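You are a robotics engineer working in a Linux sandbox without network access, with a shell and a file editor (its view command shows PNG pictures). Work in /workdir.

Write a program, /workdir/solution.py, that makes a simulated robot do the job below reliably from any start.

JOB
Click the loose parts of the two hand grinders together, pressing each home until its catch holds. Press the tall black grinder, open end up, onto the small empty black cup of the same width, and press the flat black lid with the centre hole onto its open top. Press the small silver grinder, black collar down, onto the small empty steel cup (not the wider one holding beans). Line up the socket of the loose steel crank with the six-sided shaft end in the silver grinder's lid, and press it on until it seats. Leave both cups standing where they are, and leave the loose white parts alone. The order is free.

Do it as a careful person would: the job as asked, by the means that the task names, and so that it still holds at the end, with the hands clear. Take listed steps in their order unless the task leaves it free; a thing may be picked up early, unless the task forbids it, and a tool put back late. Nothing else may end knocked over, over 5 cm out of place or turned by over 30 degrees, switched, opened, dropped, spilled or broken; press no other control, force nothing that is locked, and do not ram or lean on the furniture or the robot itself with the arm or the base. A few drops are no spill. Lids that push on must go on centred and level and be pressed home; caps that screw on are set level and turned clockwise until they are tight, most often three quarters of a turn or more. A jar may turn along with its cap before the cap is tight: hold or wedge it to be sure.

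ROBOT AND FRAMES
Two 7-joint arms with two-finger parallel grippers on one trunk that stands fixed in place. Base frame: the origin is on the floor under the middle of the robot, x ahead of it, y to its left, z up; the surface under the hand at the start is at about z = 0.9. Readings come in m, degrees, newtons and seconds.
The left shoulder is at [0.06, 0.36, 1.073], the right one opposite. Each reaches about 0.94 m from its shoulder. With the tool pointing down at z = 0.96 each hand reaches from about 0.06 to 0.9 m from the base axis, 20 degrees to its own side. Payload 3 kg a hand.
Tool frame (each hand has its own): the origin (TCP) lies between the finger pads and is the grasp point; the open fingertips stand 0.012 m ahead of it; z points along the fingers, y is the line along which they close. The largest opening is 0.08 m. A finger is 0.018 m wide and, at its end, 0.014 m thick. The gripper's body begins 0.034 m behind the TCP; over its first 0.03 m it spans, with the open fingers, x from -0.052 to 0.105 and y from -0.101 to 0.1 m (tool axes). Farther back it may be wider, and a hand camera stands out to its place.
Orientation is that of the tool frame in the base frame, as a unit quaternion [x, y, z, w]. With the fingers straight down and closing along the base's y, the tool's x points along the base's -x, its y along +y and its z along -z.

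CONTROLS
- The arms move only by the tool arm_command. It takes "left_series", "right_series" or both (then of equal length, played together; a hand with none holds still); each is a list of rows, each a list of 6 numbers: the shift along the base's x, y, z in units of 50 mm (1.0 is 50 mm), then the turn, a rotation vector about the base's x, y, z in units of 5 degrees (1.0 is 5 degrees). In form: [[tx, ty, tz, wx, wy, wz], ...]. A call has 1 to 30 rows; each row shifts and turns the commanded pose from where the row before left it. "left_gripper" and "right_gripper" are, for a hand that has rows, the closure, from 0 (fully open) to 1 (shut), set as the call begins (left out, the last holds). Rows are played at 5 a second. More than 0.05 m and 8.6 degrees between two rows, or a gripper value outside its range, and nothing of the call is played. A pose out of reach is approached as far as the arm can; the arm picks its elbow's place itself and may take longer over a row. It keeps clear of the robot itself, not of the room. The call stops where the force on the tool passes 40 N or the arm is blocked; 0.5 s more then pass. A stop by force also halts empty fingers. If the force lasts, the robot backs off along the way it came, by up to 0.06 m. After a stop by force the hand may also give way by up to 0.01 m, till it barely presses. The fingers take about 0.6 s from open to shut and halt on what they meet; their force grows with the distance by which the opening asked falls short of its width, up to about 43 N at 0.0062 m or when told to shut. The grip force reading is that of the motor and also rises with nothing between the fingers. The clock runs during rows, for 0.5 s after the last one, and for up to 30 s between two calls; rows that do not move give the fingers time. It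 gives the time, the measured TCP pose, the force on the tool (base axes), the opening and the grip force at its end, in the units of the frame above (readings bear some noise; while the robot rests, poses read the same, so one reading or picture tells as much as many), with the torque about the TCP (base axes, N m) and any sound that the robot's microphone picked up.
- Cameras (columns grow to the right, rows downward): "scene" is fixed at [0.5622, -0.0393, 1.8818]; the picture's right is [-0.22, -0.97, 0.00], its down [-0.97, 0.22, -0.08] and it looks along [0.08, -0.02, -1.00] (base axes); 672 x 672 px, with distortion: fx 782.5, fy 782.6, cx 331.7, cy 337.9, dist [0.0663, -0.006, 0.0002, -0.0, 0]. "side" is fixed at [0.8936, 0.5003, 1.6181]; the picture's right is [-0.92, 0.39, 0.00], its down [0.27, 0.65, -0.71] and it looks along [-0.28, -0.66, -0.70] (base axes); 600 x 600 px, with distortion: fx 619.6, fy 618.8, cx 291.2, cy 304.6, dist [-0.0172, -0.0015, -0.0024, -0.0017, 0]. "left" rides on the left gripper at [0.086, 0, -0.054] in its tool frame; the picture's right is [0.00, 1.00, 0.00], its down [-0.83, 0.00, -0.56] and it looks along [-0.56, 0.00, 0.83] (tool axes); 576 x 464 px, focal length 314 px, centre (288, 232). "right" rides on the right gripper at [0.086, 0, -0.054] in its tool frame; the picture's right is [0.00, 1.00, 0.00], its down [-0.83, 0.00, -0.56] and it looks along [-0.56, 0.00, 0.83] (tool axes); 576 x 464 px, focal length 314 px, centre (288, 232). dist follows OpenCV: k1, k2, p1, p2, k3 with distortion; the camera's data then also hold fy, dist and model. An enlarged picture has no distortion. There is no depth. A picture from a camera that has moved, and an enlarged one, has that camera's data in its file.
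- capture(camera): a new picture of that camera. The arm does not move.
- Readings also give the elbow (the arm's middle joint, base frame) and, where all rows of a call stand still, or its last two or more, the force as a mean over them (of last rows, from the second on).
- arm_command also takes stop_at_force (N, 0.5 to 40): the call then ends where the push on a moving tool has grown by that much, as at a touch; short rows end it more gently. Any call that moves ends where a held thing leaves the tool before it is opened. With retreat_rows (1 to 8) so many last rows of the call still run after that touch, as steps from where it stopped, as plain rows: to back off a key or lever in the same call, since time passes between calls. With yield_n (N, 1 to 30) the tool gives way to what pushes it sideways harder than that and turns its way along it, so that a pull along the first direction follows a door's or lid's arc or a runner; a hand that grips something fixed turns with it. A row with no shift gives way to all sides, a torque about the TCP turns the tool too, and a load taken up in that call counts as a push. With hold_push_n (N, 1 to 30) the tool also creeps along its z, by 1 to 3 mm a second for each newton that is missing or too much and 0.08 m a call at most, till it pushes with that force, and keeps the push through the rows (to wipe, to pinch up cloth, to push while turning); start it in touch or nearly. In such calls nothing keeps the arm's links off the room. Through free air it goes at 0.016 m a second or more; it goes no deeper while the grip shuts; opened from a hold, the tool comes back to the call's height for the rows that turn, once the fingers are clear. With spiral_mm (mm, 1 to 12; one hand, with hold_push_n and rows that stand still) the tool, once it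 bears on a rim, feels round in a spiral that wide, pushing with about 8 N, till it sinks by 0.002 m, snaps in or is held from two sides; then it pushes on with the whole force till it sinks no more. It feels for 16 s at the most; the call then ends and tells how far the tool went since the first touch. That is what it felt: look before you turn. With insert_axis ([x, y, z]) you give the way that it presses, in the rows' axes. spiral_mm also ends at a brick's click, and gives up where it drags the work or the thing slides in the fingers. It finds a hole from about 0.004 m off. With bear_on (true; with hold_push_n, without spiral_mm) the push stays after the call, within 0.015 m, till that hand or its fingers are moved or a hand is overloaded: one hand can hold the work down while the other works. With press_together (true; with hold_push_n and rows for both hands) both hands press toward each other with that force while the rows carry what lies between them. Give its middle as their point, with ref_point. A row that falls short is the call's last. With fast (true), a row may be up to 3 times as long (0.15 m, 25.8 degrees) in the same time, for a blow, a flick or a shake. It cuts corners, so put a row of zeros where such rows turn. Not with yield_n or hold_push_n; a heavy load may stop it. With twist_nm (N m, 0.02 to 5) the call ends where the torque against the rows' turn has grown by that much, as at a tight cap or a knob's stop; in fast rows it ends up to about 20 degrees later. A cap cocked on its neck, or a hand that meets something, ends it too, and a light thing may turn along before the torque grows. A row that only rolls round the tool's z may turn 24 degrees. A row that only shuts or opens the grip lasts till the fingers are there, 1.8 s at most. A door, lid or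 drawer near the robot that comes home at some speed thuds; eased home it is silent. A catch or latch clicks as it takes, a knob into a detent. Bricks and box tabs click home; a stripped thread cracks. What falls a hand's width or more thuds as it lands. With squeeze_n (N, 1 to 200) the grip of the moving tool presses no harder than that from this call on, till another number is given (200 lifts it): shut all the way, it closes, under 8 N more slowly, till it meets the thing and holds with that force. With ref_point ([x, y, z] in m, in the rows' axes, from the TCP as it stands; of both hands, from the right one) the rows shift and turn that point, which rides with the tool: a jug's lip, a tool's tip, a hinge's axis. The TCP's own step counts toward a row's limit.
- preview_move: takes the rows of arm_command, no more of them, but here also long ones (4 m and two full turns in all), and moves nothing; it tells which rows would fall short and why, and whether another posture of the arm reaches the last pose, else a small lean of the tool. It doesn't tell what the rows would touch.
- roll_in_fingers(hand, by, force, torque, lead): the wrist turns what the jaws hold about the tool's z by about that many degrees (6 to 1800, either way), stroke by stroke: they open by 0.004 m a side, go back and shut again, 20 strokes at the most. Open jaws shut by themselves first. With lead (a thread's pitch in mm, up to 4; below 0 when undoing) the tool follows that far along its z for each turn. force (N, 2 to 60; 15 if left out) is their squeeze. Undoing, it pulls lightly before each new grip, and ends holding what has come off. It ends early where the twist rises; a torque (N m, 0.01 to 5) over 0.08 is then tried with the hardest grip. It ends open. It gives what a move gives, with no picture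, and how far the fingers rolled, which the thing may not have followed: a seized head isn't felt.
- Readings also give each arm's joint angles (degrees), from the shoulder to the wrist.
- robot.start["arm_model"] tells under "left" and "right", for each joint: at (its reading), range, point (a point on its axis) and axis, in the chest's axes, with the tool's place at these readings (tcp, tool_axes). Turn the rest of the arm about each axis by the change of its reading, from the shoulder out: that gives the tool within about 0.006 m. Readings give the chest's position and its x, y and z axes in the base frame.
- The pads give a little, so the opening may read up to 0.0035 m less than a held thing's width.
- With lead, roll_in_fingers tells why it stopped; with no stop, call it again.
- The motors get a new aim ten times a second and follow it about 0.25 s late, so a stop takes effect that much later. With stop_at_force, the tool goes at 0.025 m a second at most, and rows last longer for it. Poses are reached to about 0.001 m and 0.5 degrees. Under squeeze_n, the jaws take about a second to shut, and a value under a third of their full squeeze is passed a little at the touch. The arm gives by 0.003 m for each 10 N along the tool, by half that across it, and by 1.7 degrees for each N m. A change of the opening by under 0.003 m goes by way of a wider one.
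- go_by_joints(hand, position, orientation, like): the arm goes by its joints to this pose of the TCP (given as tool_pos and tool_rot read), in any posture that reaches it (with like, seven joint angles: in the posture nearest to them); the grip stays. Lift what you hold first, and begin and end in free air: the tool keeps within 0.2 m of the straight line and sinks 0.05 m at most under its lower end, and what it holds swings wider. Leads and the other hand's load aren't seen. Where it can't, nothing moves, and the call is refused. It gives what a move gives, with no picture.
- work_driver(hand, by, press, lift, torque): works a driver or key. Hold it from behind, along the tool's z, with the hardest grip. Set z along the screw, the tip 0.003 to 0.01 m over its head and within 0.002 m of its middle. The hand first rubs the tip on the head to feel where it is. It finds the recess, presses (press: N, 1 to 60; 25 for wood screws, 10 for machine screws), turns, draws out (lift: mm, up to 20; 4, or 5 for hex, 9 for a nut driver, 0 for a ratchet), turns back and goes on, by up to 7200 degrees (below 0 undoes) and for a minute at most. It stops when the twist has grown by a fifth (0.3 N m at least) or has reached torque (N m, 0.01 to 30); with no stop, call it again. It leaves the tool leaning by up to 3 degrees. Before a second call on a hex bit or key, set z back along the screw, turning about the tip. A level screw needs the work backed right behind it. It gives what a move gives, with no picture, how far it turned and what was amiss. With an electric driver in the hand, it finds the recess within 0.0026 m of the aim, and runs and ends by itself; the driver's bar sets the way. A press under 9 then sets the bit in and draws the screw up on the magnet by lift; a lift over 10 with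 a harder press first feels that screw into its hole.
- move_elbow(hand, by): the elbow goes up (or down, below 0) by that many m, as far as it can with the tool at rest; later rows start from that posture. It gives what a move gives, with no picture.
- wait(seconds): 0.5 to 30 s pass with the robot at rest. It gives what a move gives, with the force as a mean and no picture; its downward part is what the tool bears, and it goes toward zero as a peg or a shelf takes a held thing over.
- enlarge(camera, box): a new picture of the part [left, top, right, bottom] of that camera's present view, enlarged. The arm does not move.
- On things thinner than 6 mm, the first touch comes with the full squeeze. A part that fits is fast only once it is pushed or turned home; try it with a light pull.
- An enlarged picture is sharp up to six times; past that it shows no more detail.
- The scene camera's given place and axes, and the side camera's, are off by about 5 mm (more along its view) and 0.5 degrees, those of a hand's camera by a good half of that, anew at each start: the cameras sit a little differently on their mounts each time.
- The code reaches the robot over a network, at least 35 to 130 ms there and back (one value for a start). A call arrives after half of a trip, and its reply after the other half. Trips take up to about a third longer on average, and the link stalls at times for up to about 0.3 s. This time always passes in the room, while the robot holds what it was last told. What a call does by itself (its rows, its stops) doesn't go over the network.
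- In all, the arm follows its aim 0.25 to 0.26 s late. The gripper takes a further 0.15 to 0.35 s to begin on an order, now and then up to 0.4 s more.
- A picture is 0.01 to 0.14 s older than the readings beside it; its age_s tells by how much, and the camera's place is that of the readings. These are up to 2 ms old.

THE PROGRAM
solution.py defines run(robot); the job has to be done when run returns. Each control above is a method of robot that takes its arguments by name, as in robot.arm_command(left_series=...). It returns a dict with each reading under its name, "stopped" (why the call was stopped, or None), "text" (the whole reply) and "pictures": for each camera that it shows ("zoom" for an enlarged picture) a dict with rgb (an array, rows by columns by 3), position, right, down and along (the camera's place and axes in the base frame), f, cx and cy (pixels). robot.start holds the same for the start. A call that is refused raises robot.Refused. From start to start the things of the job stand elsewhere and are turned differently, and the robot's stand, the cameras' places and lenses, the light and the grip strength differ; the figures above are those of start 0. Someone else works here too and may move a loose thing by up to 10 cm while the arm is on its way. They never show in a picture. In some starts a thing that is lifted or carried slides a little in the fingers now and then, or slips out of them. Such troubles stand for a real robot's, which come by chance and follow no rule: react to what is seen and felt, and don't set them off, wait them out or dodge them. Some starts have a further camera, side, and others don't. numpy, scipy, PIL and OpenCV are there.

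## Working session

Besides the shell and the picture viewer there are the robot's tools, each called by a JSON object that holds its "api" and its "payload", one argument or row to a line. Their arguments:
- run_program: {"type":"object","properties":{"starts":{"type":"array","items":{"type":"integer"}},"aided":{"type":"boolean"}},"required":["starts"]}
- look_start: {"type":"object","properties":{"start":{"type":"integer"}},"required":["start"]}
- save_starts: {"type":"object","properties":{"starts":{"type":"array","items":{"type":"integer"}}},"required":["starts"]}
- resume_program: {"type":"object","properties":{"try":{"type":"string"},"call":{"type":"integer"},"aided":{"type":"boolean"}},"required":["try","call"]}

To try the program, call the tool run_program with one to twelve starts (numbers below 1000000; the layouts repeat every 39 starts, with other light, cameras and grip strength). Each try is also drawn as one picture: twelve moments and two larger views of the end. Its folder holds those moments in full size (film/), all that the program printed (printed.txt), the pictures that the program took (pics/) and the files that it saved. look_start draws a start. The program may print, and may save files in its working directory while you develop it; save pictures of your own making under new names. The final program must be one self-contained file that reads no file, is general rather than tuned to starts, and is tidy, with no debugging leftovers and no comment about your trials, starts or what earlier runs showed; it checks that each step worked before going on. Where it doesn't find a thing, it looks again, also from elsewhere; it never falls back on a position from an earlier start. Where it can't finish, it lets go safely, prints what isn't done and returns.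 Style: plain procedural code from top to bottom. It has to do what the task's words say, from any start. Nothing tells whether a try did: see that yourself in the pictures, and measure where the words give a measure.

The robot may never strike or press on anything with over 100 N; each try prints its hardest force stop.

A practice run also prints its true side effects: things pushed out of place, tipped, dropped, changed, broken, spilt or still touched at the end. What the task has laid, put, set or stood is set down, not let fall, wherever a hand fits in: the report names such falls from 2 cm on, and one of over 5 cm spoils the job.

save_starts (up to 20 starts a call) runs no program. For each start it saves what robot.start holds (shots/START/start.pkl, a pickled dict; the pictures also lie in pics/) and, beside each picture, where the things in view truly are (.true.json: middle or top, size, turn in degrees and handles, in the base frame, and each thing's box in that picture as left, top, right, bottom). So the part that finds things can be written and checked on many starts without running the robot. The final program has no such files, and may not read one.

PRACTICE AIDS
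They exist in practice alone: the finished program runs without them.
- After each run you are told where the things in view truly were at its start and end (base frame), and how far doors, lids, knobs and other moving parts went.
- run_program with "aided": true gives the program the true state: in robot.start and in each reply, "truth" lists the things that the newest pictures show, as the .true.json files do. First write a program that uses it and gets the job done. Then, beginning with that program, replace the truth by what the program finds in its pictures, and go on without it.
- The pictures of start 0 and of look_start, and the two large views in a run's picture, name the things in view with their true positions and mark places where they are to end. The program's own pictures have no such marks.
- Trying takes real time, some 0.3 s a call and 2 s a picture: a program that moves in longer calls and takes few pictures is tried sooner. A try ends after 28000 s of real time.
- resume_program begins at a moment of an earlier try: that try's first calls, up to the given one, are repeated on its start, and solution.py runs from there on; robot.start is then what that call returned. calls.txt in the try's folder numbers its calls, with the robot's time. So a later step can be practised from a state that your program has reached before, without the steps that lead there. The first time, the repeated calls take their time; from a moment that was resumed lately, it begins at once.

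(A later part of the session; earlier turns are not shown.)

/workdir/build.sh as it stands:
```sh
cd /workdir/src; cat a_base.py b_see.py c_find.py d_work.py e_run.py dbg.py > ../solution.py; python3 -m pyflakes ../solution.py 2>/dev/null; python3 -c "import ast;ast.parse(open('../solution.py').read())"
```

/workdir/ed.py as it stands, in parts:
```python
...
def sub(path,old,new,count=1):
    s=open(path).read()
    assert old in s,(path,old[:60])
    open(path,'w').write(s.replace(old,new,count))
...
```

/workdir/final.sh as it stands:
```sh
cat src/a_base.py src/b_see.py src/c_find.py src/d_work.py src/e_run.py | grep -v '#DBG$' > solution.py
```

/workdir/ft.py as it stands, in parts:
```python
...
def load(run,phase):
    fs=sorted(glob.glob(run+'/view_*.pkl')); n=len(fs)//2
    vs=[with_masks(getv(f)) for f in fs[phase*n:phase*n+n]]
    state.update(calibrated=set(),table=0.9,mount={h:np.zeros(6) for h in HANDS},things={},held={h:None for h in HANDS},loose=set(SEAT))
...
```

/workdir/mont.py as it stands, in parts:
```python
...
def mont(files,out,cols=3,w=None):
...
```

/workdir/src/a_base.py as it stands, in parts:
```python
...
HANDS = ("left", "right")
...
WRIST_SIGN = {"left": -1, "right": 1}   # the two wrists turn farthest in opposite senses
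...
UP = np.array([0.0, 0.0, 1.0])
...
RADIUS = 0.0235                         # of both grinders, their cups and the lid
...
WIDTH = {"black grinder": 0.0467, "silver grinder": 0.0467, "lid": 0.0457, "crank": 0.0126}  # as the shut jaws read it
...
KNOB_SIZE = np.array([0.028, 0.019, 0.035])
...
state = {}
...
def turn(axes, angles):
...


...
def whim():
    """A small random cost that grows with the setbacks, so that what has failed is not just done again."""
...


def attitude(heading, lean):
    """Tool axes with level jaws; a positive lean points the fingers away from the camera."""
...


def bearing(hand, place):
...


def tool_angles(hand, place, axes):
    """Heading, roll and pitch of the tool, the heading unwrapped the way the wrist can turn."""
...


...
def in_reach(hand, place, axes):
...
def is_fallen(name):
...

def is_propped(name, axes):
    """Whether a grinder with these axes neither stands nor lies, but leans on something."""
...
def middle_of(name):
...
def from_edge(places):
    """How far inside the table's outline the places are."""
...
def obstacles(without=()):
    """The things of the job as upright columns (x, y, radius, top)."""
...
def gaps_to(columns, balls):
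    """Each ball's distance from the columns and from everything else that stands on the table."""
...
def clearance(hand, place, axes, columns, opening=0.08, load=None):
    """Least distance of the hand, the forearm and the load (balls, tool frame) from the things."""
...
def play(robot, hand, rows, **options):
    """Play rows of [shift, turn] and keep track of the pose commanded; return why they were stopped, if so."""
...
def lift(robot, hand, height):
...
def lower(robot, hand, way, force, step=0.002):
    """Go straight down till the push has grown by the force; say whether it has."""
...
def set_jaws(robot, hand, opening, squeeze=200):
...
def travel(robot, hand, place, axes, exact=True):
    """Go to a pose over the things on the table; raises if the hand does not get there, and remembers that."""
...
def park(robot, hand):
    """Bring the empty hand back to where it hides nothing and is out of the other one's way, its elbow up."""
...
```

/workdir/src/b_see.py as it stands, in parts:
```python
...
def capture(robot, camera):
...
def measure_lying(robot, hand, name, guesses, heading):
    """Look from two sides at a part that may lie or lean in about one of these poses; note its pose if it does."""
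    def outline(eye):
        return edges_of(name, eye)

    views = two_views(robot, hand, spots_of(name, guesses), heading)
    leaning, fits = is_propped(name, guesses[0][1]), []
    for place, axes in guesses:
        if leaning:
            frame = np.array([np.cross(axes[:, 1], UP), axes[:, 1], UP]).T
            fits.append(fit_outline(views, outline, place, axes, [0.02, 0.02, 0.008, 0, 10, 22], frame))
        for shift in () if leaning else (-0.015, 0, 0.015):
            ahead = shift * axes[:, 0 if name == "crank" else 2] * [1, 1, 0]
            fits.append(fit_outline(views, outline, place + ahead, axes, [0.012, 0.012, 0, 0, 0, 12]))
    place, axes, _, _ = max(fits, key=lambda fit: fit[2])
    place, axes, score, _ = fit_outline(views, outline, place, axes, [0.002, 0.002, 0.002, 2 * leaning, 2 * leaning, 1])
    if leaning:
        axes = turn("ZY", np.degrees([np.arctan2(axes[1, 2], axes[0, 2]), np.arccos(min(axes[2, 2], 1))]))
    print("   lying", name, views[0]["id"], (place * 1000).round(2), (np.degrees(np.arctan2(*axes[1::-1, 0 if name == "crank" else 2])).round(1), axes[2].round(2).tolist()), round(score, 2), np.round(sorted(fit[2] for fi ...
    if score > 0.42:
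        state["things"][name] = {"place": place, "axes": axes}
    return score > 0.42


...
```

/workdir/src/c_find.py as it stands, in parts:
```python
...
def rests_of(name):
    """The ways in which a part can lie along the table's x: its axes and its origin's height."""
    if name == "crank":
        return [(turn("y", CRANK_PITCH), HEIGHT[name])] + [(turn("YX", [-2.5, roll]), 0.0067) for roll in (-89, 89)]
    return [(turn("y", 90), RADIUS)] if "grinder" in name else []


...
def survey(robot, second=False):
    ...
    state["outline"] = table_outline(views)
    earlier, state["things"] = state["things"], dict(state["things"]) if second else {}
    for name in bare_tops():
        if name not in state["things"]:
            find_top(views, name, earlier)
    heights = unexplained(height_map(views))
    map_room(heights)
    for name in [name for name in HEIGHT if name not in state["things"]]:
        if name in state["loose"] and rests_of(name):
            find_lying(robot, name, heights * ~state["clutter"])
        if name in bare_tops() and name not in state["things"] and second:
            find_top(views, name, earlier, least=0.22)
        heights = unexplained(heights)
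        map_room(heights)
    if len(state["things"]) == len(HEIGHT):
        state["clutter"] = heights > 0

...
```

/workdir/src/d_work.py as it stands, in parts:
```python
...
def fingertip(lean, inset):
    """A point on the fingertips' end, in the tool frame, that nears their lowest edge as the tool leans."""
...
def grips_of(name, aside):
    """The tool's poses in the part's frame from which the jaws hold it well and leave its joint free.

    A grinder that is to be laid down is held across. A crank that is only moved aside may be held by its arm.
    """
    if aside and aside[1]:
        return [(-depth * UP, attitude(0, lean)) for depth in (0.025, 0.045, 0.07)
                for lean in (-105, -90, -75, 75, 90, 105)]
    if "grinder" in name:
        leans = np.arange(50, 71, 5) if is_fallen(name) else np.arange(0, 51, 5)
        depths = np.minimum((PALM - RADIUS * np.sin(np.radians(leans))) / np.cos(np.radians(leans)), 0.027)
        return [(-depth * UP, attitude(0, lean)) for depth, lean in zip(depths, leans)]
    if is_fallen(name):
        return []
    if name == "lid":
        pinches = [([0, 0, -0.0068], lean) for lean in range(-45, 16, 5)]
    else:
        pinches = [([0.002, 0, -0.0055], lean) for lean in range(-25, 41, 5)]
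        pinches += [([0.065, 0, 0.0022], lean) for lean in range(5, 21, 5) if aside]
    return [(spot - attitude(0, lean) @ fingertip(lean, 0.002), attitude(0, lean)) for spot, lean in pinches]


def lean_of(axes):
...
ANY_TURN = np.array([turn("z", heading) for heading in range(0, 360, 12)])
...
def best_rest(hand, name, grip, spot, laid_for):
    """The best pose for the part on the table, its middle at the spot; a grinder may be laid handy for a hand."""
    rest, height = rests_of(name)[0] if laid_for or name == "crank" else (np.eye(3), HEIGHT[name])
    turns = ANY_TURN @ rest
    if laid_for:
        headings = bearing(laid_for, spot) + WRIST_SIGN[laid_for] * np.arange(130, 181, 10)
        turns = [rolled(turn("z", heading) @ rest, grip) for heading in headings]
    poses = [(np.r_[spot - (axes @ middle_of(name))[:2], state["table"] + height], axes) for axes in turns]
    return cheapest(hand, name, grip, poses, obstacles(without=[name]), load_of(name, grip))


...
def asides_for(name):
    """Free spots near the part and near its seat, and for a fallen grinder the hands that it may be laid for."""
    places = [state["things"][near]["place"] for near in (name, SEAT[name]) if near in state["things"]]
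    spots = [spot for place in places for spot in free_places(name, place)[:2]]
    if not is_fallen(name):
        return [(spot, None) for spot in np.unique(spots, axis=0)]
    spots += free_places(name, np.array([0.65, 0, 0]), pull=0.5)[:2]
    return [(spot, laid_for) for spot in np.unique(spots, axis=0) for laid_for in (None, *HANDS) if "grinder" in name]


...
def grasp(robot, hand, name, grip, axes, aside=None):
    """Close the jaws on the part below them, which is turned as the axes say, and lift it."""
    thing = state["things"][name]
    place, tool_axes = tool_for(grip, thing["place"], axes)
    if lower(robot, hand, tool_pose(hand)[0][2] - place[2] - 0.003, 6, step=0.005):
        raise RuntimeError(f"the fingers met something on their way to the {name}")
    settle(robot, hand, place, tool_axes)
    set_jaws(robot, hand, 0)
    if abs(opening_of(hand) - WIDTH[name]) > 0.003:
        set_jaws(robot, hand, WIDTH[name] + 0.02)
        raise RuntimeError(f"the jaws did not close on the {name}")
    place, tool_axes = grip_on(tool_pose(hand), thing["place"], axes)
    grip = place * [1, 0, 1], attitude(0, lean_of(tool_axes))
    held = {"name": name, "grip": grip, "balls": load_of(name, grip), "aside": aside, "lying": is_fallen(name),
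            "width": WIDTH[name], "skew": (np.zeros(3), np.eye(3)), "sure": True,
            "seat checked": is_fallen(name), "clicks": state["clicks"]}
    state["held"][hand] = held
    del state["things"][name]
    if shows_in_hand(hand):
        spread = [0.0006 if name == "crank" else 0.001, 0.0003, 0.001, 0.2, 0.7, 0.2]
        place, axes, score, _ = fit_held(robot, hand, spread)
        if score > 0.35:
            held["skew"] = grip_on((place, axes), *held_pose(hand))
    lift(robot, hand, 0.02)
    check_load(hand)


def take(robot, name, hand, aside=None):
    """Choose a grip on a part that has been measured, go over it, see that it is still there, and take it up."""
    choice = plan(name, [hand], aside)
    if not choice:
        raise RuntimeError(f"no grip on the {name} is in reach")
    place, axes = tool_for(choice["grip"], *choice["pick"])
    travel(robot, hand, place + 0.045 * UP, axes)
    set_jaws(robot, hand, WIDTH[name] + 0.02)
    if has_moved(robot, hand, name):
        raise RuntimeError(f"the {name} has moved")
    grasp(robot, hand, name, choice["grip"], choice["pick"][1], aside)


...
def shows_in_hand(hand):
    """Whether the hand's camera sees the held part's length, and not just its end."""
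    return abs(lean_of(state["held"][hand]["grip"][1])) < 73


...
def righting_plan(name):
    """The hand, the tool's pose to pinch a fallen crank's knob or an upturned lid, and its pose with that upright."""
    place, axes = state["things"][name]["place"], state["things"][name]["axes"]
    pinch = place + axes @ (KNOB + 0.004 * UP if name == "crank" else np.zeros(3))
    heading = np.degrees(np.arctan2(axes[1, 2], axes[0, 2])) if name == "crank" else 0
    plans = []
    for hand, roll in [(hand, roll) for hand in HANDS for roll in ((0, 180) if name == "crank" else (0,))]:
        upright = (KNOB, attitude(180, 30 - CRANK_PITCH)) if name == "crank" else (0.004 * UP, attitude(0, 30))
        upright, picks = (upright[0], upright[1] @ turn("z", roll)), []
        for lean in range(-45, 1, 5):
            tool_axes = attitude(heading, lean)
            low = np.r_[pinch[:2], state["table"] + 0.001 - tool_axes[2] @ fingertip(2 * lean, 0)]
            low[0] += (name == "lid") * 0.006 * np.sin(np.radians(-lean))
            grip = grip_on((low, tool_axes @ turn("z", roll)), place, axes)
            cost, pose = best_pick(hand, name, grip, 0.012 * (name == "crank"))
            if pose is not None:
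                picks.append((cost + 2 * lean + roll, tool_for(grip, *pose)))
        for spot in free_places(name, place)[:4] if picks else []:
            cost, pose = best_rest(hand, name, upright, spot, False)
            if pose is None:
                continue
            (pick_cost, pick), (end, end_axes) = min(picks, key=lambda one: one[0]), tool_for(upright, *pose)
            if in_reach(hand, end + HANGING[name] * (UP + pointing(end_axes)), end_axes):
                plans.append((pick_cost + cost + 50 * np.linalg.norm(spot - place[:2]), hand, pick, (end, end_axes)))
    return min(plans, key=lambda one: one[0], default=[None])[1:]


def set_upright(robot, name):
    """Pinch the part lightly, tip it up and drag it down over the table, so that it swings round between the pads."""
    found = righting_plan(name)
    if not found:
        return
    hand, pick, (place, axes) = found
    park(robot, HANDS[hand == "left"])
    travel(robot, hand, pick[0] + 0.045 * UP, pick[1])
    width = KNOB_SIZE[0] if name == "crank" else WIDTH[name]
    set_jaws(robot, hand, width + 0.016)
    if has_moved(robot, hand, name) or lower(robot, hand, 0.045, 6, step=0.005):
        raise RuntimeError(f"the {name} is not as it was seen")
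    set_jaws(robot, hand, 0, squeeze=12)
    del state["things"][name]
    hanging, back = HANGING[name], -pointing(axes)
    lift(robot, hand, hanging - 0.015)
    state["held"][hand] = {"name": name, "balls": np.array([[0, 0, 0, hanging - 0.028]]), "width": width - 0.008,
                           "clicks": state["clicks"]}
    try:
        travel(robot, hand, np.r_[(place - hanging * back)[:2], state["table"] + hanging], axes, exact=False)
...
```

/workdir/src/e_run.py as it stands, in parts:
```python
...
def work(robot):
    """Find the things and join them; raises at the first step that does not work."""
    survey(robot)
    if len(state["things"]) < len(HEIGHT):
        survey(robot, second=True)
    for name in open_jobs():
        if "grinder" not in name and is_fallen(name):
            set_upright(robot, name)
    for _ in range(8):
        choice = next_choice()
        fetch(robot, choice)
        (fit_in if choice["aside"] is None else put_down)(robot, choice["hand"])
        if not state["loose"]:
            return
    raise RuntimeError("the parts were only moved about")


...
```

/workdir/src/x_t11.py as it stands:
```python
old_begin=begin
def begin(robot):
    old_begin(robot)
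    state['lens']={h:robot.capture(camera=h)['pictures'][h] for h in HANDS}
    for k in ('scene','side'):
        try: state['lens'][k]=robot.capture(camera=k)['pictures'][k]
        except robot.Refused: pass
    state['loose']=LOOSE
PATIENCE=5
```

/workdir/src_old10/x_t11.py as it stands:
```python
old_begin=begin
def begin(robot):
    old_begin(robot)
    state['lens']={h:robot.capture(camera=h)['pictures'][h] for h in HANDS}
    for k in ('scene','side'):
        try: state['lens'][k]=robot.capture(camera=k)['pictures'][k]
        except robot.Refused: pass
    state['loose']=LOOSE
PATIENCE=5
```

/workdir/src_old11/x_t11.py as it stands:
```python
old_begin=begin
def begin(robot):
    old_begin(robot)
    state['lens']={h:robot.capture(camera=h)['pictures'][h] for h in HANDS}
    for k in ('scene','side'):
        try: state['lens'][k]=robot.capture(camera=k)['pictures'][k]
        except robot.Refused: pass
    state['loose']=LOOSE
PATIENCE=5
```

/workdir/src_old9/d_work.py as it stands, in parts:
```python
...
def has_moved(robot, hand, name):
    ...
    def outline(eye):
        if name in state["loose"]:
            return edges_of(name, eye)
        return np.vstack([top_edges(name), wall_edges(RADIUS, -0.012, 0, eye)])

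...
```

```bash
cd /workdir; ls runs/065_start35/pics | grep png | sed -n '55,130p' | tr '\n' ' '; echo; ls runs/065_start38/pics | grep png | sed -n '25,80p' | tr '\n' ' '; cat mont.py; cat runs/065_start38/pics/008_left.json
```

```text
239_zoom.png 243_zoom.png 245_zoom.png 246_zoom.png 285_zoom.png 287_zoom.png 289_zoom.png 291_zoom.png 295_zoom.png 301_zoom.png 306_scene.png 307_side.png 310_left.png 312_left.png 314_left.png 316_left.png 320_right.png 323_right.png 325_right.png 327_right.png 330_zoom.png 333_zoom.png 338_scene.png 339_side.png 342_left.png 344_left.png 346_left.png 348_left.png 352_right.png 354_right.png 357_right.png 359_right.png 363_zoom.png 365_zoom.png 369_zoom.png 393_scene.png 394_side.png 397_left.png 399_left.png 401_left.png 403_left.png 407_right.png 409_right.png 411_right.png 413_right.png 418_zoom.png 420_zoom.png 424_scene.png 425_side.png 428_left.png 430_left.png 432_left.png 434_left.png 438_right.png 440_right.png 442_right.png 444_right.png 448_zoom.png 450_zoom.png 453_scene.png 454_side.png 457_left.png 459_left.png 461_left.png 463_left.png 467_right.png 469_right.png 471_right.png 473_right.png 478_zoom.png 480_zoom.png 483_scene.png 484_side.png 487_left.png 489_left.png 491_left.png 
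062_zoom.png 064_zoom.png 067_zoom.png 069_zoom.png 071_zoom.png 074_zoom.png 076_zoom.png 079_zoom.png 081_zoom.png 084_zoom.png 087_zoom.png 093_zoom.png 096_zoom.png 099_zoom.png 1000_scene.png 1001_side.png 1004_left.png 1006_left.png 1008_left.png 100_zoom.png 1010_left.png 1014_right.png 1016_right.png 1018_right.png 1020_right.png 1022_scene.png 1023_side.png 1026_left.png 1028_left.png 1030_left.png 1032_left.png 1036_right.png 1038_right.png 1040_right.png 1042_right.png 1044_scene.png 1045_side.png 1048_left.png 1050_left.png 1052_left.png 1054_left.png 1058_right.png 1060_right.png 1062_right.png 1064_right.png 1066_scene.png 1067_side.png 1070_left.png 1072_left.png 1074_left.png 1076_left.png 1080_right.png 1082_right.png 1084_right.png 1086_right.png 115_zoom.png import sys, cv2, numpy as np
def mont(files,out,cols=3,w=None):
    ims=[cv2.imread(f) if isinstance(f,str) else f for f in files]
    if w: ims=[cv2.resize(i,(w,int(i.shape[0]*w/i.shape[1])),interpolation=cv2.INTER_AREA if w<i.shape[1] else cv2.INTER_CUBIC) for i in ims]
    H=max(i.shape[0] for i in ims);W=max(i.shape[1] for i in ims)
    rows=(len(ims)+cols-1)//cols
    M=np.zeros((rows*H,cols*W,3),np.uint8)
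    for k,i in enumerate(ims): M[k//cols*H:k//cols*H+i.shape[0],k%cols*W:k%cols*W+i.shape[1]]=i
    cv2.imwrite(out,M)
if __name__=='__main__':
    mont(sys.argv[4:],sys.argv[1],int(sys.argv[2]),int(sys.argv[3]) or None)
{"position": [0.4265, 0.3733, 1.313], "right": [0.1728, 0.9849, 0.0013], "down": [0.8988, -0.1582, 0.4087], "along": [0.4028, -0.0694, -0.9126], "f": 314.2, "cx": 288.0, "cy": 232.0, "age_s": 0.035}
```

```bash
cd /workdir; P=runs/065_start35/pics; python3 mont.py v/a.png 4 380 $P/301_zoom.png $P/306_scene.png $P/330_zoom.png $P/333_zoom.png $P/338_scene.png $P/363_zoom.png $P/365_zoom.png $P/369_zoom.png $P/393_scene.png $P/418_zoom.png $P/420_zoom.png $P/448_zoom.png; sed -n '292,298p;318,330p' runs/065_start35/calls.txt | cut -c1-200; ls runs/065_start38/pics | grep png | sort -n | sed -n '40,80p' | tr '\n' ' '
```

```text
292 581.3 s arm_command
293 581.3 s enlarge
294 584.7 s arm_command
295 584.8 s enlarge
296 612.5 s arm_command
297 615.0 s arm_command
298 618.4 s arm_command
318 656.8 s arm_command
319 656.8 s capture
320 662.8 s arm_command
321 669.5 s go_by_joints
322 680.8 s arm_command
323 680.9 s enlarge
324 687.0 s arm_command
325 687.0 s enlarge
326 714.9 s arm_command
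327 716.7 s arm_command
328 716.7 s enlarge
329 719.8 s arm_command
330 722.5 s arm_command
115_zoom.png 117_zoom.png 119_zoom.png 121_zoom.png 125_zoom.png 134_zoom.png 140_zoom.png 142_zoom.png 147_scene.png 148_side.png 151_left.png 153_left.png 155_left.png 158_left.png 163_right.png 166_right.png 168_right.png 170_right.png 174_zoom.png 176_zoom.png 180_scene.png 181_side.png 184_left.png 186_left.png 188_left.png 190_left.png 195_right.png 197_right.png 199_right.png 201_right.png 206_zoom.png 208_zoom.png 210_zoom.png 213_zoom.png 216_zoom.png 223_zoom.png 226_zoom.png 228_zoom.png 229_zoom.png 241_zoom.png 243_zoom.png 
```

View /workdir/v/a.png

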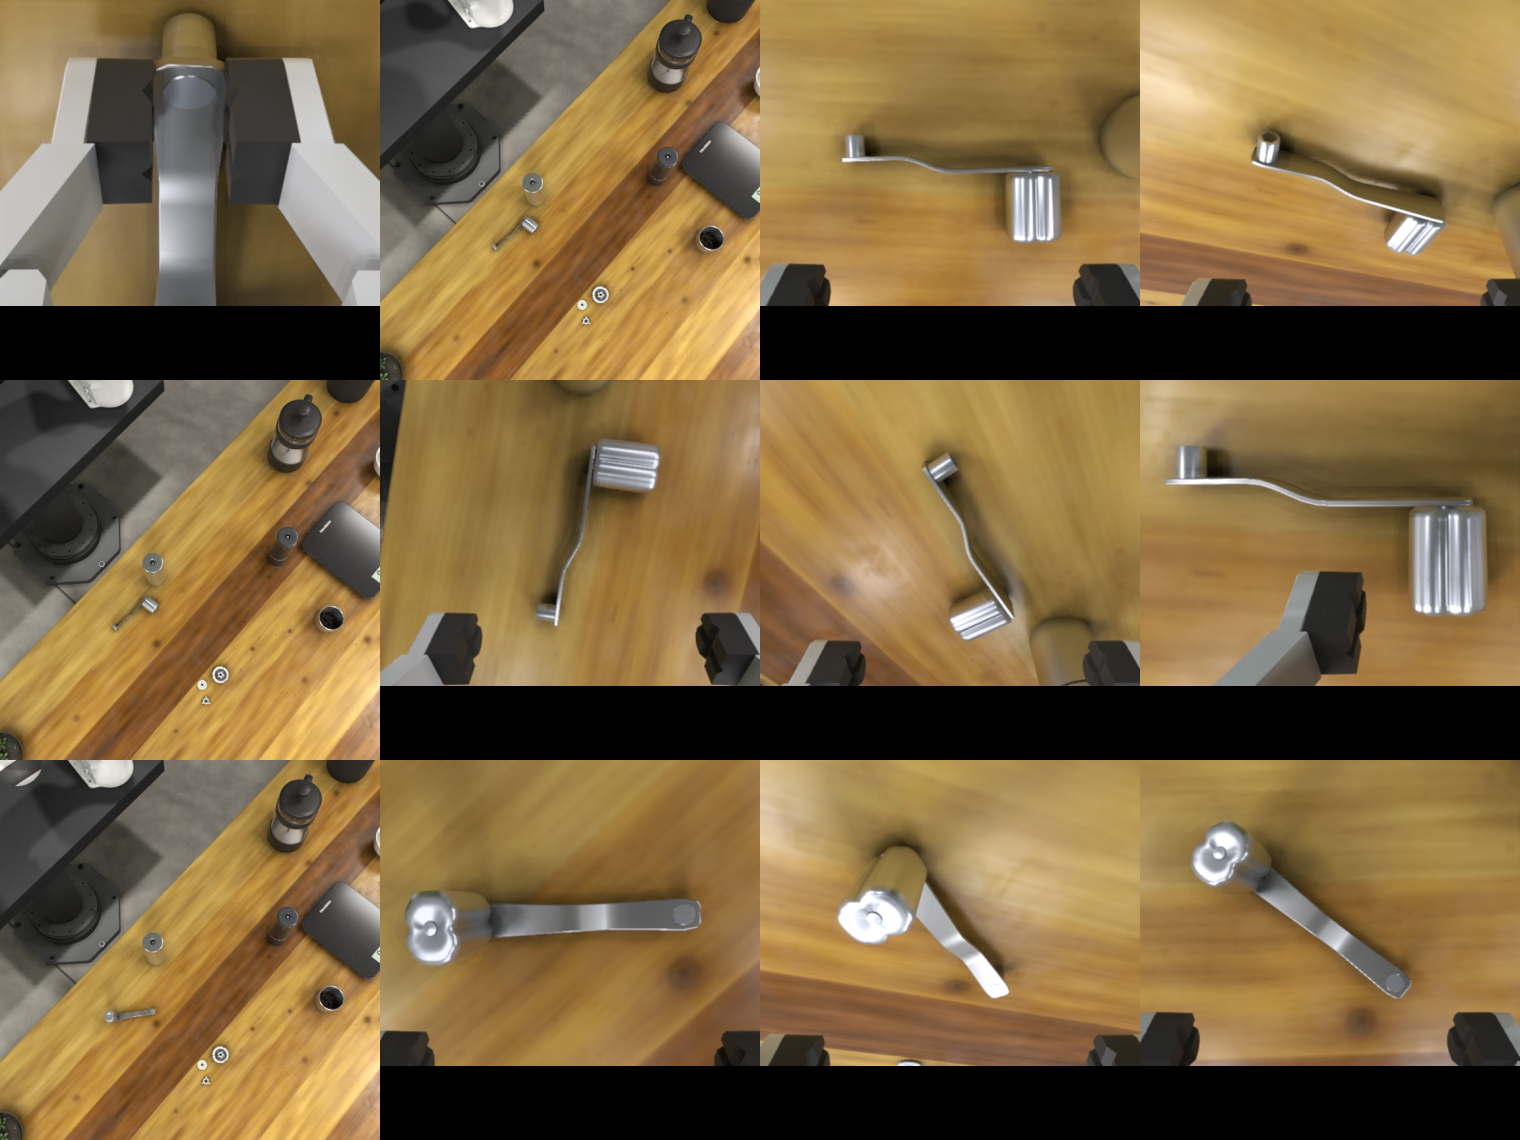

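```bash
cd /workdir; cat > solution.py <<'E'
import cv2
def run(robot):
    print(robot.start["text"][:1800])
    for c in ("scene","side","right"):
        r=robot.capture(camera=c); cv2.imwrite(f"stop_{c}.png", r["pictures"][c]["rgb"][:,:,::-1])
E
```

```text
(no output)
```

{"api": "resume_program", "payload": {
  "try": "065_start35",
  "call": 296
}}

```text
start 35: the program ran to its end; ended at 613 s after 3 calls; force stops 1, the hardest at 44 N; side effects: grinder crank tipped; picture: runs/066_start35/film.png
truly, at the start (base frame, m): tall grinder catch cup middle [0.807, 0.22, 0.926], turned -37.0 degrees; tall coffee grinder middle [0.76, 0.01, 0.973], turned 90.0 degrees; small grinder catch cup middle [0.617, -0.021, 0.926], turned -18.0 degrees; small grinder hex drive middle [0.74, -0.25, 0.998], turned 90.0 degrees; small grinder lid middle [0.74, -0.25, 1.0], turned 90.0 degrees; plunger middle [0.649, 0.455, 1.023], turned 110.0 degrees; small coffee grinder middle [0.74, -0.25, 0.961], turned 90.0 degrees; small grinder crank handle middle [0.61, -0.131, 0.902], turned 90.0 degrees; small grinder crank knob middle [0.61, -0.08, 0.923], turned to -0.0 degrees (shut 0.0, open 360.0); tall grinder lid middle [0.72, 0.28, 0.906], turned 90.0 degrees; tall grinder shaft middle [0.76, 0.01, 0.957], turned to -0.0 degrees (shut 0.0, open 360.0); coffee press middle [0.64, 0.48, 0.986], turned 110.0 degrees; tall grinder ring burr middle [0.76, 0.01, 0.918], turned 90.0 degrees; tall grinder cone burr middle [0.76, 0.01, 0.918], turned 90.0 degrees; glass succulent planter middle [0.64, -0.56, 0.942], turned 90.0 degrees; small grinder click washer middle [0.875, -0.142, 0.902], turned 105.0 degrees
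truly, at the end (base frame, m): tall grinder catch cup middle [0.807, 0.22, 0.926], turned -36.0 degrees; tall coffee grinder middle [0.807, 0.22, 1.002], turned 126.0 degrees; small grinder catch cup middle [0.617, -0.021, 0.926], turned -18.0 degrees; small grinder hex drive middle [0.617, -0.021, 1.027], turned 114.0 degrees; small grinder lid middle [0.617, -0.021, 1.03], turned 114.0 degrees; small coffee grinder middle [0.617, -0.021, 0.99], turned 114.0 degrees; small grinder crank knob middle [0.655, -0.083, 0.911], turned to -31.9 degrees (shut 0.0, open 360.0); small grinder crank handle middle [0.628, -0.132, 0.909], turned 94.0 degrees; small grinder click washer middle [0.875, -0.142, 0.902], turned 105.0 degrees; small grinder ring burr middle [0.893, -0.096, 0.907], turned -12.0 degrees; small grinder cone burr middle [0.893, -0.096, 0.908], turned 110.0 degrees; small grinder adjustment nut middle [0.905, -0.162, 0.903], turned 130.0 degrees; plunger middle [0.649, 0.455, 1.023], turned 110.0 degrees; tall grinder lid middle [0.807, 0.22, 1.054], turned 107.0 degrees; tall grinder shaft middle [0.807, 0.22, 0.987], turned to -0.0 degrees (shut 0.0, open 360.0); coffee press middle [0.64, 0.48, 0.986], turned 110.0 degrees
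truly, parts that move: small grinder crank knob turns from 0 (shut) to 360 (open) degrees: -0 at the start, -31.9 to -0 on the way, -31.9 at the end; tall grinder shaft turns from 0 (shut) to 360 (open) degrees: -0 at the start, -0 to -0 on the way, -0 at the end; kitchen scale tare button slides from 0 (shut) to 2 (open) mm: -0 at the start, -0 to -0 on the way, -0 at the end
time_s: 612.5
left_tool_pos: [0.3797, 0.3614, 1.2487]
left_tool_rot: [0.002, 1.0, 0.001, 0.0]
left_contact_force: [1.3, 0.5, -0.9]
left_torque: [-0.02, 0.0, 0.05]
left_finger_gap: 0.0795
left_gripper_force: 0.0
left_joint angles: [-75.1, -65.5, 36.9, 126.8, 35.4, 109.4, -44.6]
left_elbow: [0.0412, 0.0947, 1.2672]
right_tool_pos: [0.6496, -0.0895, 1.0431]
right_tool_rot: [-0.035, 0.954, 0.005, -0.298]
right_contact_force: [-1.1, 0.3, 0.5]
right_torque: [-0.07, -0.02, 0.01]
right_finger_gap: 0.0795
right_gripper_force: 0.1
right_joint angles: [-139.0, -58.3, 128.9, 43.3, 46.6, 125.2, 6.1]
right_elbow: [0.3251, -0.2161, 1.1938]
right joints allow a turn about the tool's z of: [110.0, -220.0]
chest position: [0.0001, 0.0001, 1.073]
chest axes: [[1.0, 0.0001, 0.0], [-0.0001, 1.0, -0.0002], [0.0, 0.0002, 1.0]]
stops so far: 1, the hardest at 44 N
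stopped in row 15 (right hand): the force on the tool passed its limit at 44 N (the readings are from after the stop); the commanded pose is now the measured one
```

```bash
cd /workdir; P=runs/066_start35; python3 mont.py v/a.png 3 520 $P/stop_scene.png $P/stop_side.png $P/stop_right.png; cp solution_tidy_v11.py solution.py
```

```text
(no output)
```

View /workdir/v/a.png

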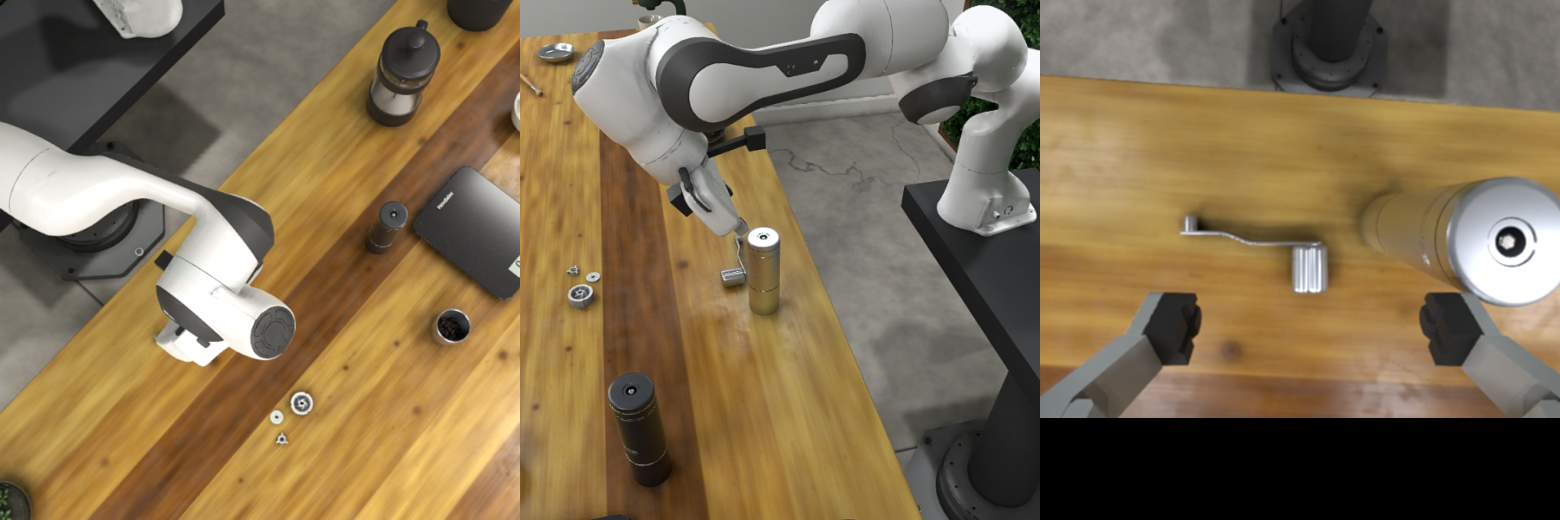

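```bash
cd /workdir; P=runs/065_start38/pics; python3 - <<'E'
import cv2, json, numpy as np
from mont import mont
P='runs/065_start38/pics/'
ims=[]
for f in ['140_zoom','142_zoom']: ims.append(cv2.resize(cv2.imread(P+f+'.png'),(360,290)))
for f in ['147_scene','148_side','151_left','153_left','155_left','158_left','163_right','166_right','168_right','170_right']:
    j=json.load(open(P+f+'.json')); im=cv2.imread(P+f+'.png')
    A=np.array([j['right'],j['down'],j['along']]).T; l=(np.array([0.765,0.02,0.92])-j['position'])@A
    u=l[:2]/l[2]*j['f']+[j['cx'],j['cy']]; r=0.09*j['f']/l[2]
    M=np.array([[180/r,0,180-u[0]*180/r],[0,180/r,145-u[1]*180/r]]); ims.append(cv2.warpAffine(im,M,(360,290),flags=cv2.INTER_CUBIC))
mont(ims,'v/a.png',4)
E
sed -n '118,135p' runs/065_start38/calls.txt | tr '\n' ';'; cat ed.py; sed -n 1,40p sw3.py
```

```text
118 282.7 s enlarge;119 285.3 s arm_command;120 291.9 s arm_command;121 292.7 s arm_command;122 292.8 s capture;123 293.0 s capture;124 295.2 s arm_command;125 297.4 s arm_command;126 297.5 s capture;127 300.6 s arm_command;128 300.7 s capture;129 307.1 s arm_command;130 307.2 s capture;131 310.3 s arm_command;132 310.4 s capture;133 316.5 s arm_command;134 322.5 s go_by_joints;135 323.9 s arm_command;import re
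def sub(path,old,new,count=1):
    s=open(path).read()
    assert old in s,(path,old[:60])
    open(path,'w').write(s.replace(old,new,count))
def redef(path,name,new):
    s=open(path).read()
    start=re.search(r'^def '+name+r'\(',s,re.M).start()
    end=re.search(r'\n\n\n(?=\S)|\Z',s[start:]).start()+start
    if new.strip(): s=s[:start]+new.strip('\n')+(s[end:] if end<len(s) else '\n')
    else: s=s[:start]+s[end:].lstrip('\n')
    open(path,'w').write(s)
A,B,C,D,E=['/workdir/src/'+n+'.py' for n in ('a_base','b_see','c_find','d_work','e_run')]
import os; os.environ['OMP_NUM_THREADS']='1'; os.environ['OPENBLAS_NUM_THREADS']='1'
from dv import *
import time,copy,re
seed=int(sys.argv[1]); rng=np.random.default_rng(seed)
def crank_state(run):
    for f in sorted(glob.glob(run+'/view_*.pkl'))[40:]:
        d=pickle.load(open(f,'rb'))
        if len(d['things'])==6 and d['rest']['loose']=={'crank'} and d['rest']['clutter'].any(): return d
if not os.path.exists('crankstates.pkl'):
    runs={}
    for r in sorted(glob.glob('runs/0[34]*')):
        if os.path.exists(r+'/view_050.pkl'): runs[int(r.split('start')[1])%39]=r
    S={k:crank_state(r) for k,r in runs.items()}; S={k:{a:d[a] for a in ('things','rest','table')} for k,d in S.items() if d}
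    pickle.dump(S,open('crankstates.pkl','wb'))
S=pickle.load(open('crankstates.pkl','rb'))
t0=time.time()
while time.time()-t0<float(sys.argv[2]):
    k=rng.choice(sorted(S)); d=copy.deepcopy(S[k])
    state.update(d['rest']); state.update(table=d['table'],things=d['things'],held=dict.fromkeys(HANDS),random=rng,setbacks=0,unreached=[])
    map_room(d['rest']['heights']*COARSE)
    a,b=state['things']['crank']['place'],state['things']['silver grinder']['place']
    p=a+rng.uniform(0,1)*(b-a)+rng.normal(0,0.05,3)
    rest,h=rests_of('crank')[rng.integers(1,3)]; A_=turn('z',rng.uniform(0,360))@rest
    p[2]=state['table']+h
    balls=placed(CRANK_BALLS,p,A_)
    if gaps_to(obstacles(without=['crank']),balls).min()<0.001 or from_edge(balls[:,:3]).min()<0.0: continue
    state['things']['crank']={'place':p,'axes':A_}
    f=righting_plan('crank')
    kn=p+A_@KNOB
    print('OK ' if f else 'BAD', 'flip' if f and lean_of(f[2][1])<0 else 'norm', round(lean_of(f[1][1])) if f else 0,k,kn[:2].round(3),'dist',np.linalg.norm((kn-b)[:2]).round(3),np.linalg.norm((p-b)[:2]).round(3),flush=True)
```

View /workdir/v/a.png

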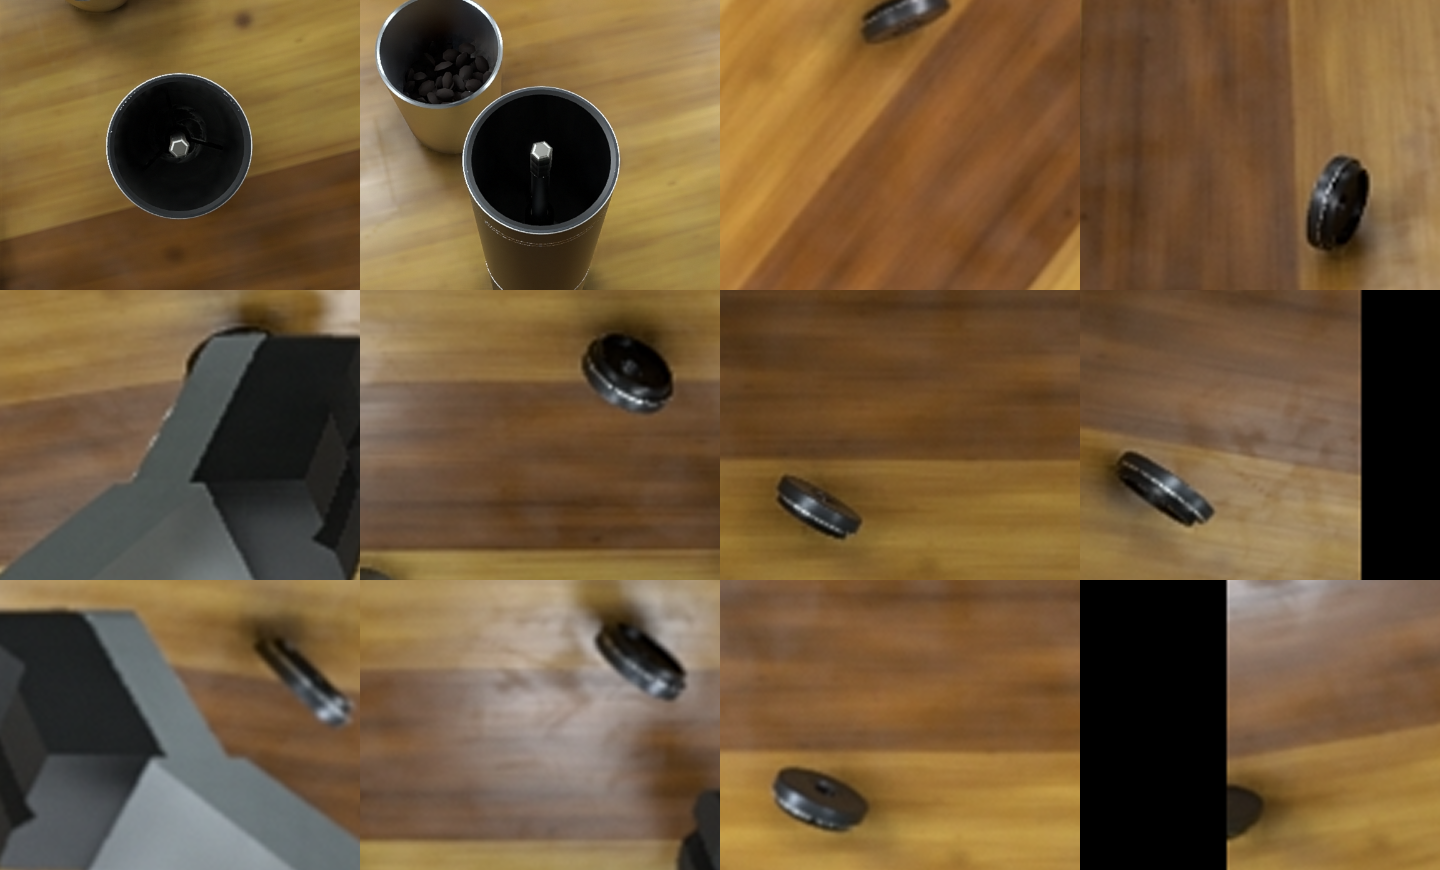

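```bash
cd /workdir; python3 - <<'E'
from ed import *
# jaws before the descent
sub(D,'''    travel(robot, hand, place + 0.045 * UP, axes)
    set_jaws(robot, hand, WIDTH[name] + 0.02)
''','''    set_jaws(robot, hand, WIDTH[name] + 0.02)
    travel(robot, hand, place + 0.045 * UP, axes)
''')
sub(D,'''    travel(robot, hand, pick[0] + 0.045 * UP, pick[1])
    width = KNOB_SIZE[0] if name == "crank" else WIDTH[name]
    set_jaws(robot, hand, width + 0.016)
''','''    width = KNOB_SIZE[0] if name == "crank" else WIDTH[name]
    set_jaws(robot, hand, width + 0.016)
    travel(robot, hand, pick[0] + 0.045 * UP, pick[1])
''')
# reverse grip
sub(D,'''A crank that is only moved aside may be held by its arm.
    """
    if aside and aside[1]:
''','''A crank that is only moved aside may be held by its arm,
    with the hand either way round.
    """
    if "grinder" in name and aside and aside[1]:
''')
sub(D,'''        pinches = [([0, 0, -0.0068], lean) for lean in range(-45, 16, 5)]
    else:
        pinches = [([0.002, 0, -0.0055], lean) for lean in range(-25, 41, 5)]
        pinches += [([0.065, 0, 0.0022], lean) for lean in range(5, 21, 5) if aside]
    return [(spot - attitude(0, lean) @ fingertip(lean, 0.002), attitude(0, lean)) for spot, lean in pinches]
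''','''        pinches = [([0, 0, -0.0068], attitude(0, lean)) for lean in range(-45, 16, 5)]
    else:
        pinches = [([0.002, 0, -0.0055], attitude(0, lean)) for lean in range(-25, 41, 5)]
        pinches += [([0.065, 0, 0.0022], attitude(0, lean) @ turn("z", roll))
                    for lean in range(5, 21, 5) for roll in (0, 180) if aside]
    return [(spot - axes @ fingertip(lean_of(axes), 0.002), axes) for spot, axes in pinches]
''')
sub(D,'''its middle at the spot; a grinder may be laid handy for a hand."""''','''its middle at the spot; it may be laid handy for a hand."""''')
sub(D,'''        headings = bearing(laid_for, spot) + WRIST_SIGN[laid_for] * np.arange(130, 181, 10)
''','''        twists = np.arange(-60, 151, 10) if name == "crank" else np.arange(130, 181, 10)
        headings = bearing(laid_for, spot) + WRIST_SIGN[laid_for] * twists
''')
sub(D,'''and for a fallen grinder the hands that it may be laid for."""''','''and the hands that a crank or a fallen grinder may be laid for."""''')
sub(D,'''        return [(spot, None) for spot in np.unique(spots, axis=0)]
''','''        hands = HANDS if name == "crank" else [None]
        return [(spot, laid_for) for spot in np.unique(spots, axis=0) for laid_for in hands]
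''')
sub(D,'''    grip = place * [1, 0, 1], attitude(0, lean_of(tool_axes))
''','''    grip = place * [1, 0, 1], attitude(180 * (tool_axes[1, 1] < 0), lean_of(tool_axes))
''')
sub(D,'''    """Whether the hand's camera sees the held part's length, and not just its end."""
    return abs(lean_of(state["held"][hand]["grip"][1])) < 73
''','''    """Whether the hand's camera sees the held part's length, and not just its end or the crank's knob."""
    axes = state["held"][hand]["grip"][1]
    return abs(lean_of(axes)) < 73 and axes[1, 1] > 0
''')
sub(D,'''best_rest(hand, name, upright, spot, False)''','''best_rest(hand, name, upright, spot, hand if name == "crank" else None)''')
# lid on its edge
sub(C,'''    return [(turn("y", 90), RADIUS)] if "grinder" in name else []
''','''    return [(turn("y", 90), RADIUS)]
''')
sub(C,'''"""The ways in which a part can lie along the table's x: its axes and its origin's height."""''','''"""The ways in which a part can lie along the table's x, a lid on its edge: its axes and its origin's height."""''')
sub(C,'''        if name in state["loose"] and rests_of(name):''','''        if name in state["loose"]:''')
sub(B,'''place + ahead, axes, [0.012, 0.012, 0, 0, 0, 12]))''','''place + ahead, axes, [0.012, 0.012, 0, 0, 0, 12 + 12 * (name == "lid")]))''')
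s=open(D).read().rstrip('\n')+'''


def tipping_plan():
    """The hand, the tool's axes and the ends of a stroke that tips a lid off its edge, top up if there is room."""
    place, axes = state["things"]["lid"]["place"], state["things"]["lid"]["axes"]
    middle, columns, plans = place + axes @ middle_of("lid"), obstacles(without=["lid"]), []
    for hand, side, lean in product(HANDS, (-1, 1), (-30, -15, 0, 15, 30)):
        way = side * axes[:, 2]
        landing = min(gaps_to(columns, np.r_[middle + 0.03 * way, RADIUS][None])[0], from_edge(middle + 0.05 * way))
        for tool_axes in ANY_TURN @ attitude(0, lean):
            ends = [middle + 0.01 * UP + along * way - tool_axes @ fingertip(2 * lean, 0) for along in (-0.045, 0)]
            if all(in_reach(hand, end + height * UP, tool_axes) for end in ends for height in (0, 0.045)):
                room = min(landing, *(clearance(hand, end, tool_axes, columns, 0) for end in ends))
                twist = abs(tool_angles(hand, middle, tool_axes)[0] - bearing(hand, middle))
                cost = 3000 * max(0, 0.025 - room) + 0.4 * abs(lean) + 0.03 * twist + 30 * side + whim()
                plans += [(cost, hand, tool_axes, ends)] * int(room > 0.003)
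    return min(plans, key=lambda one: one[0], default=[None])[1:]


def tip_lid(robot):
    """Nudge a lid that stands on its edge with the shut fingers, so that it lies flat again."""
    found = tipping_plan()
    if not found:
        return
    hand, axes, (start, end) = found
    park(robot, HANDS[hand == "left"])
    set_jaws(robot, hand, 0)
    travel(robot, hand, start + 0.045 * UP, axes)
    if lower(robot, hand, 0.045, 6, step=0.005):
        raise RuntimeError("the fingers met something on their way to the lid")
    del state["things"]["lid"]
    play(robot, hand, [np.r_[(end - start) / 15, 0, 0, 0]] * 15, stop_at_force=6)
    lift(robot, hand, 0.03)
    raise RuntimeError("the lid has been tipped off its edge and has to be found again")
'''
open(D,'w').write(s+'\n\n' if open(E).read()[0]!='\n' else s)
sub(A,'import cv2\n','from itertools import product\n\nimport cv2\n')
sub(D,'''    for hand, roll in [(hand, roll) for hand in HANDS for roll in ((0, 180) if name == "crank" else (0,))]:''','''    for hand, roll in product(HANDS, (0, 180) if name == "crank" else (0,)):''')
sub(E,'''        if "grinder" not in name and is_fallen(name):
''','''        if name == "lid" and abs(state["things"][name]["axes"][2, 2]) < 0.5:
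            tip_lid(robot)
        elif "grinder" not in name and is_fallen(name):
''')
E
head -c 200 src/e_run.py | cat -A | head -5; tail -c 200 src_old11/d_work.py | cat -A | tail -4; sh final.sh; awk 'length>120' solution.py; grep -n -B4 -A3 'the job$' solution.py | tail -9; sh build.sh; sed "s/LOOSE/{'lid','silver grinder','crank'}/" src/x_t11.py >> solution.py
```

```text
$
$
# ---------------------------------------------------------------- the job$
$
def begin(robot):$
                break$
        state["held"][hand] = None$
        set_jaws(robot, hand, width + 0.016)$
    raise RuntimeError(f"the {name} has been turned over and has to be found again")$
            fits.append(fit_outline(views, outline, place + ahead, axes, [0.012, 0.012, 0, 0, 0, 12 + 12 * (name == "lid")]))
1808-    lift(robot, hand, 0.03)
1809-    raise RuntimeError("the lid has been tipped off its edge and has to be found again")
1810-
1811-
1812:# ---------------------------------------------------------------- the job
1813-
1814-def begin(robot):
1815-    shape = level_grid(*AREA, 0, COARSE).shape[:2]
```

```bash
cd /workdir; python3 - <<'E'
from ed import *
sub(B,'''place + ahead, axes, [0.012, 0.012, 0, 0, 0, 12 + 12 * (name == "lid")]))''','''place + ahead, axes, [0.012, 0.012, 0, 0, 0, swing]))''')
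sub(B,'''    leaning, fits = is_propped(name, guesses[0][1]), []
''','''    leaning, swing, fits = is_propped(name, guesses[0][1]), 24 if name == "lid" else 12, []
''')
E
sh final.sh; awk 'length>120' solution.py; sh build.sh; sed "s/LOOSE/{'lid','silver grinder','crank'}/" src/x_t11.py >> solution.py
```

```text
(no output)
```

{"api": "resume_program", "payload": {
  "try": "065_start38",
  "call": 121
}}

```text
start 38: the program ran to its end; ended at 1509 s after 334 calls; force stops 0; side effects: none; picture: runs/067_start38/film.png
truly, at the start (base frame, m): tall grinder catch cup middle [0.9, 0.149, 0.926], turned -158.0 degrees; tall coffee grinder middle [0.76, 0.01, 0.973], turned 90.0 degrees; small grinder catch cup middle [0.589, -0.325, 0.926], turned -167.0 degrees; small grinder hex drive middle [0.74, -0.25, 0.998], turned 90.0 degrees; small grinder lid middle [0.74, -0.25, 1.0], turned 90.0 degrees; small grinder crank handle middle [0.61, -0.131, 0.902], turned 90.0 degrees; small grinder crank knob middle [0.61, -0.08, 0.923], turned to -0.0 degrees (shut 0.0, open 360.0); small coffee grinder middle [0.74, -0.25, 0.961], turned 90.0 degrees; tall grinder shaft middle [0.76, 0.01, 0.957], turned to -0.0 degrees (shut 0.0, open 360.0); plunger middle [0.649, 0.455, 1.023], turned 110.0 degrees; tall grinder ring burr middle [0.76, 0.01, 0.918], turned 90.0 degrees; tall grinder cone burr middle [0.76, 0.01, 0.918], turned 90.0 degrees; tall grinder lid middle [0.72, 0.28, 0.906], turned 90.0 degrees; glass succulent planter middle [0.64, -0.56, 0.942], turned 90.0 degrees
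truly, at the end (base frame, m): tall grinder catch cup middle [0.899, 0.15, 0.926], turned -158.0 degrees; tall coffee grinder middle [0.899, 0.15, 1.002], turned 90.0 degrees; small grinder catch cup middle [0.589, -0.325, 0.926], turned -167.0 degrees; small grinder hex drive middle [0.74, -0.25, 0.998], turned 90.0 degrees; plunger middle [0.649, 0.455, 1.023], turned 110.0 degrees; coffee press middle [0.64, 0.48, 0.986], turned 110.0 degrees
truly, parts that move: small grinder crank knob turns from 0 (shut) to 360 (open) degrees: -0 at the start, -0 to -0 on the way, -0 at the end; tall grinder shaft turns from 0 (shut) to 360 (open) degrees: -0 at the start, -0 to -0 on the way, 0 at the end
```

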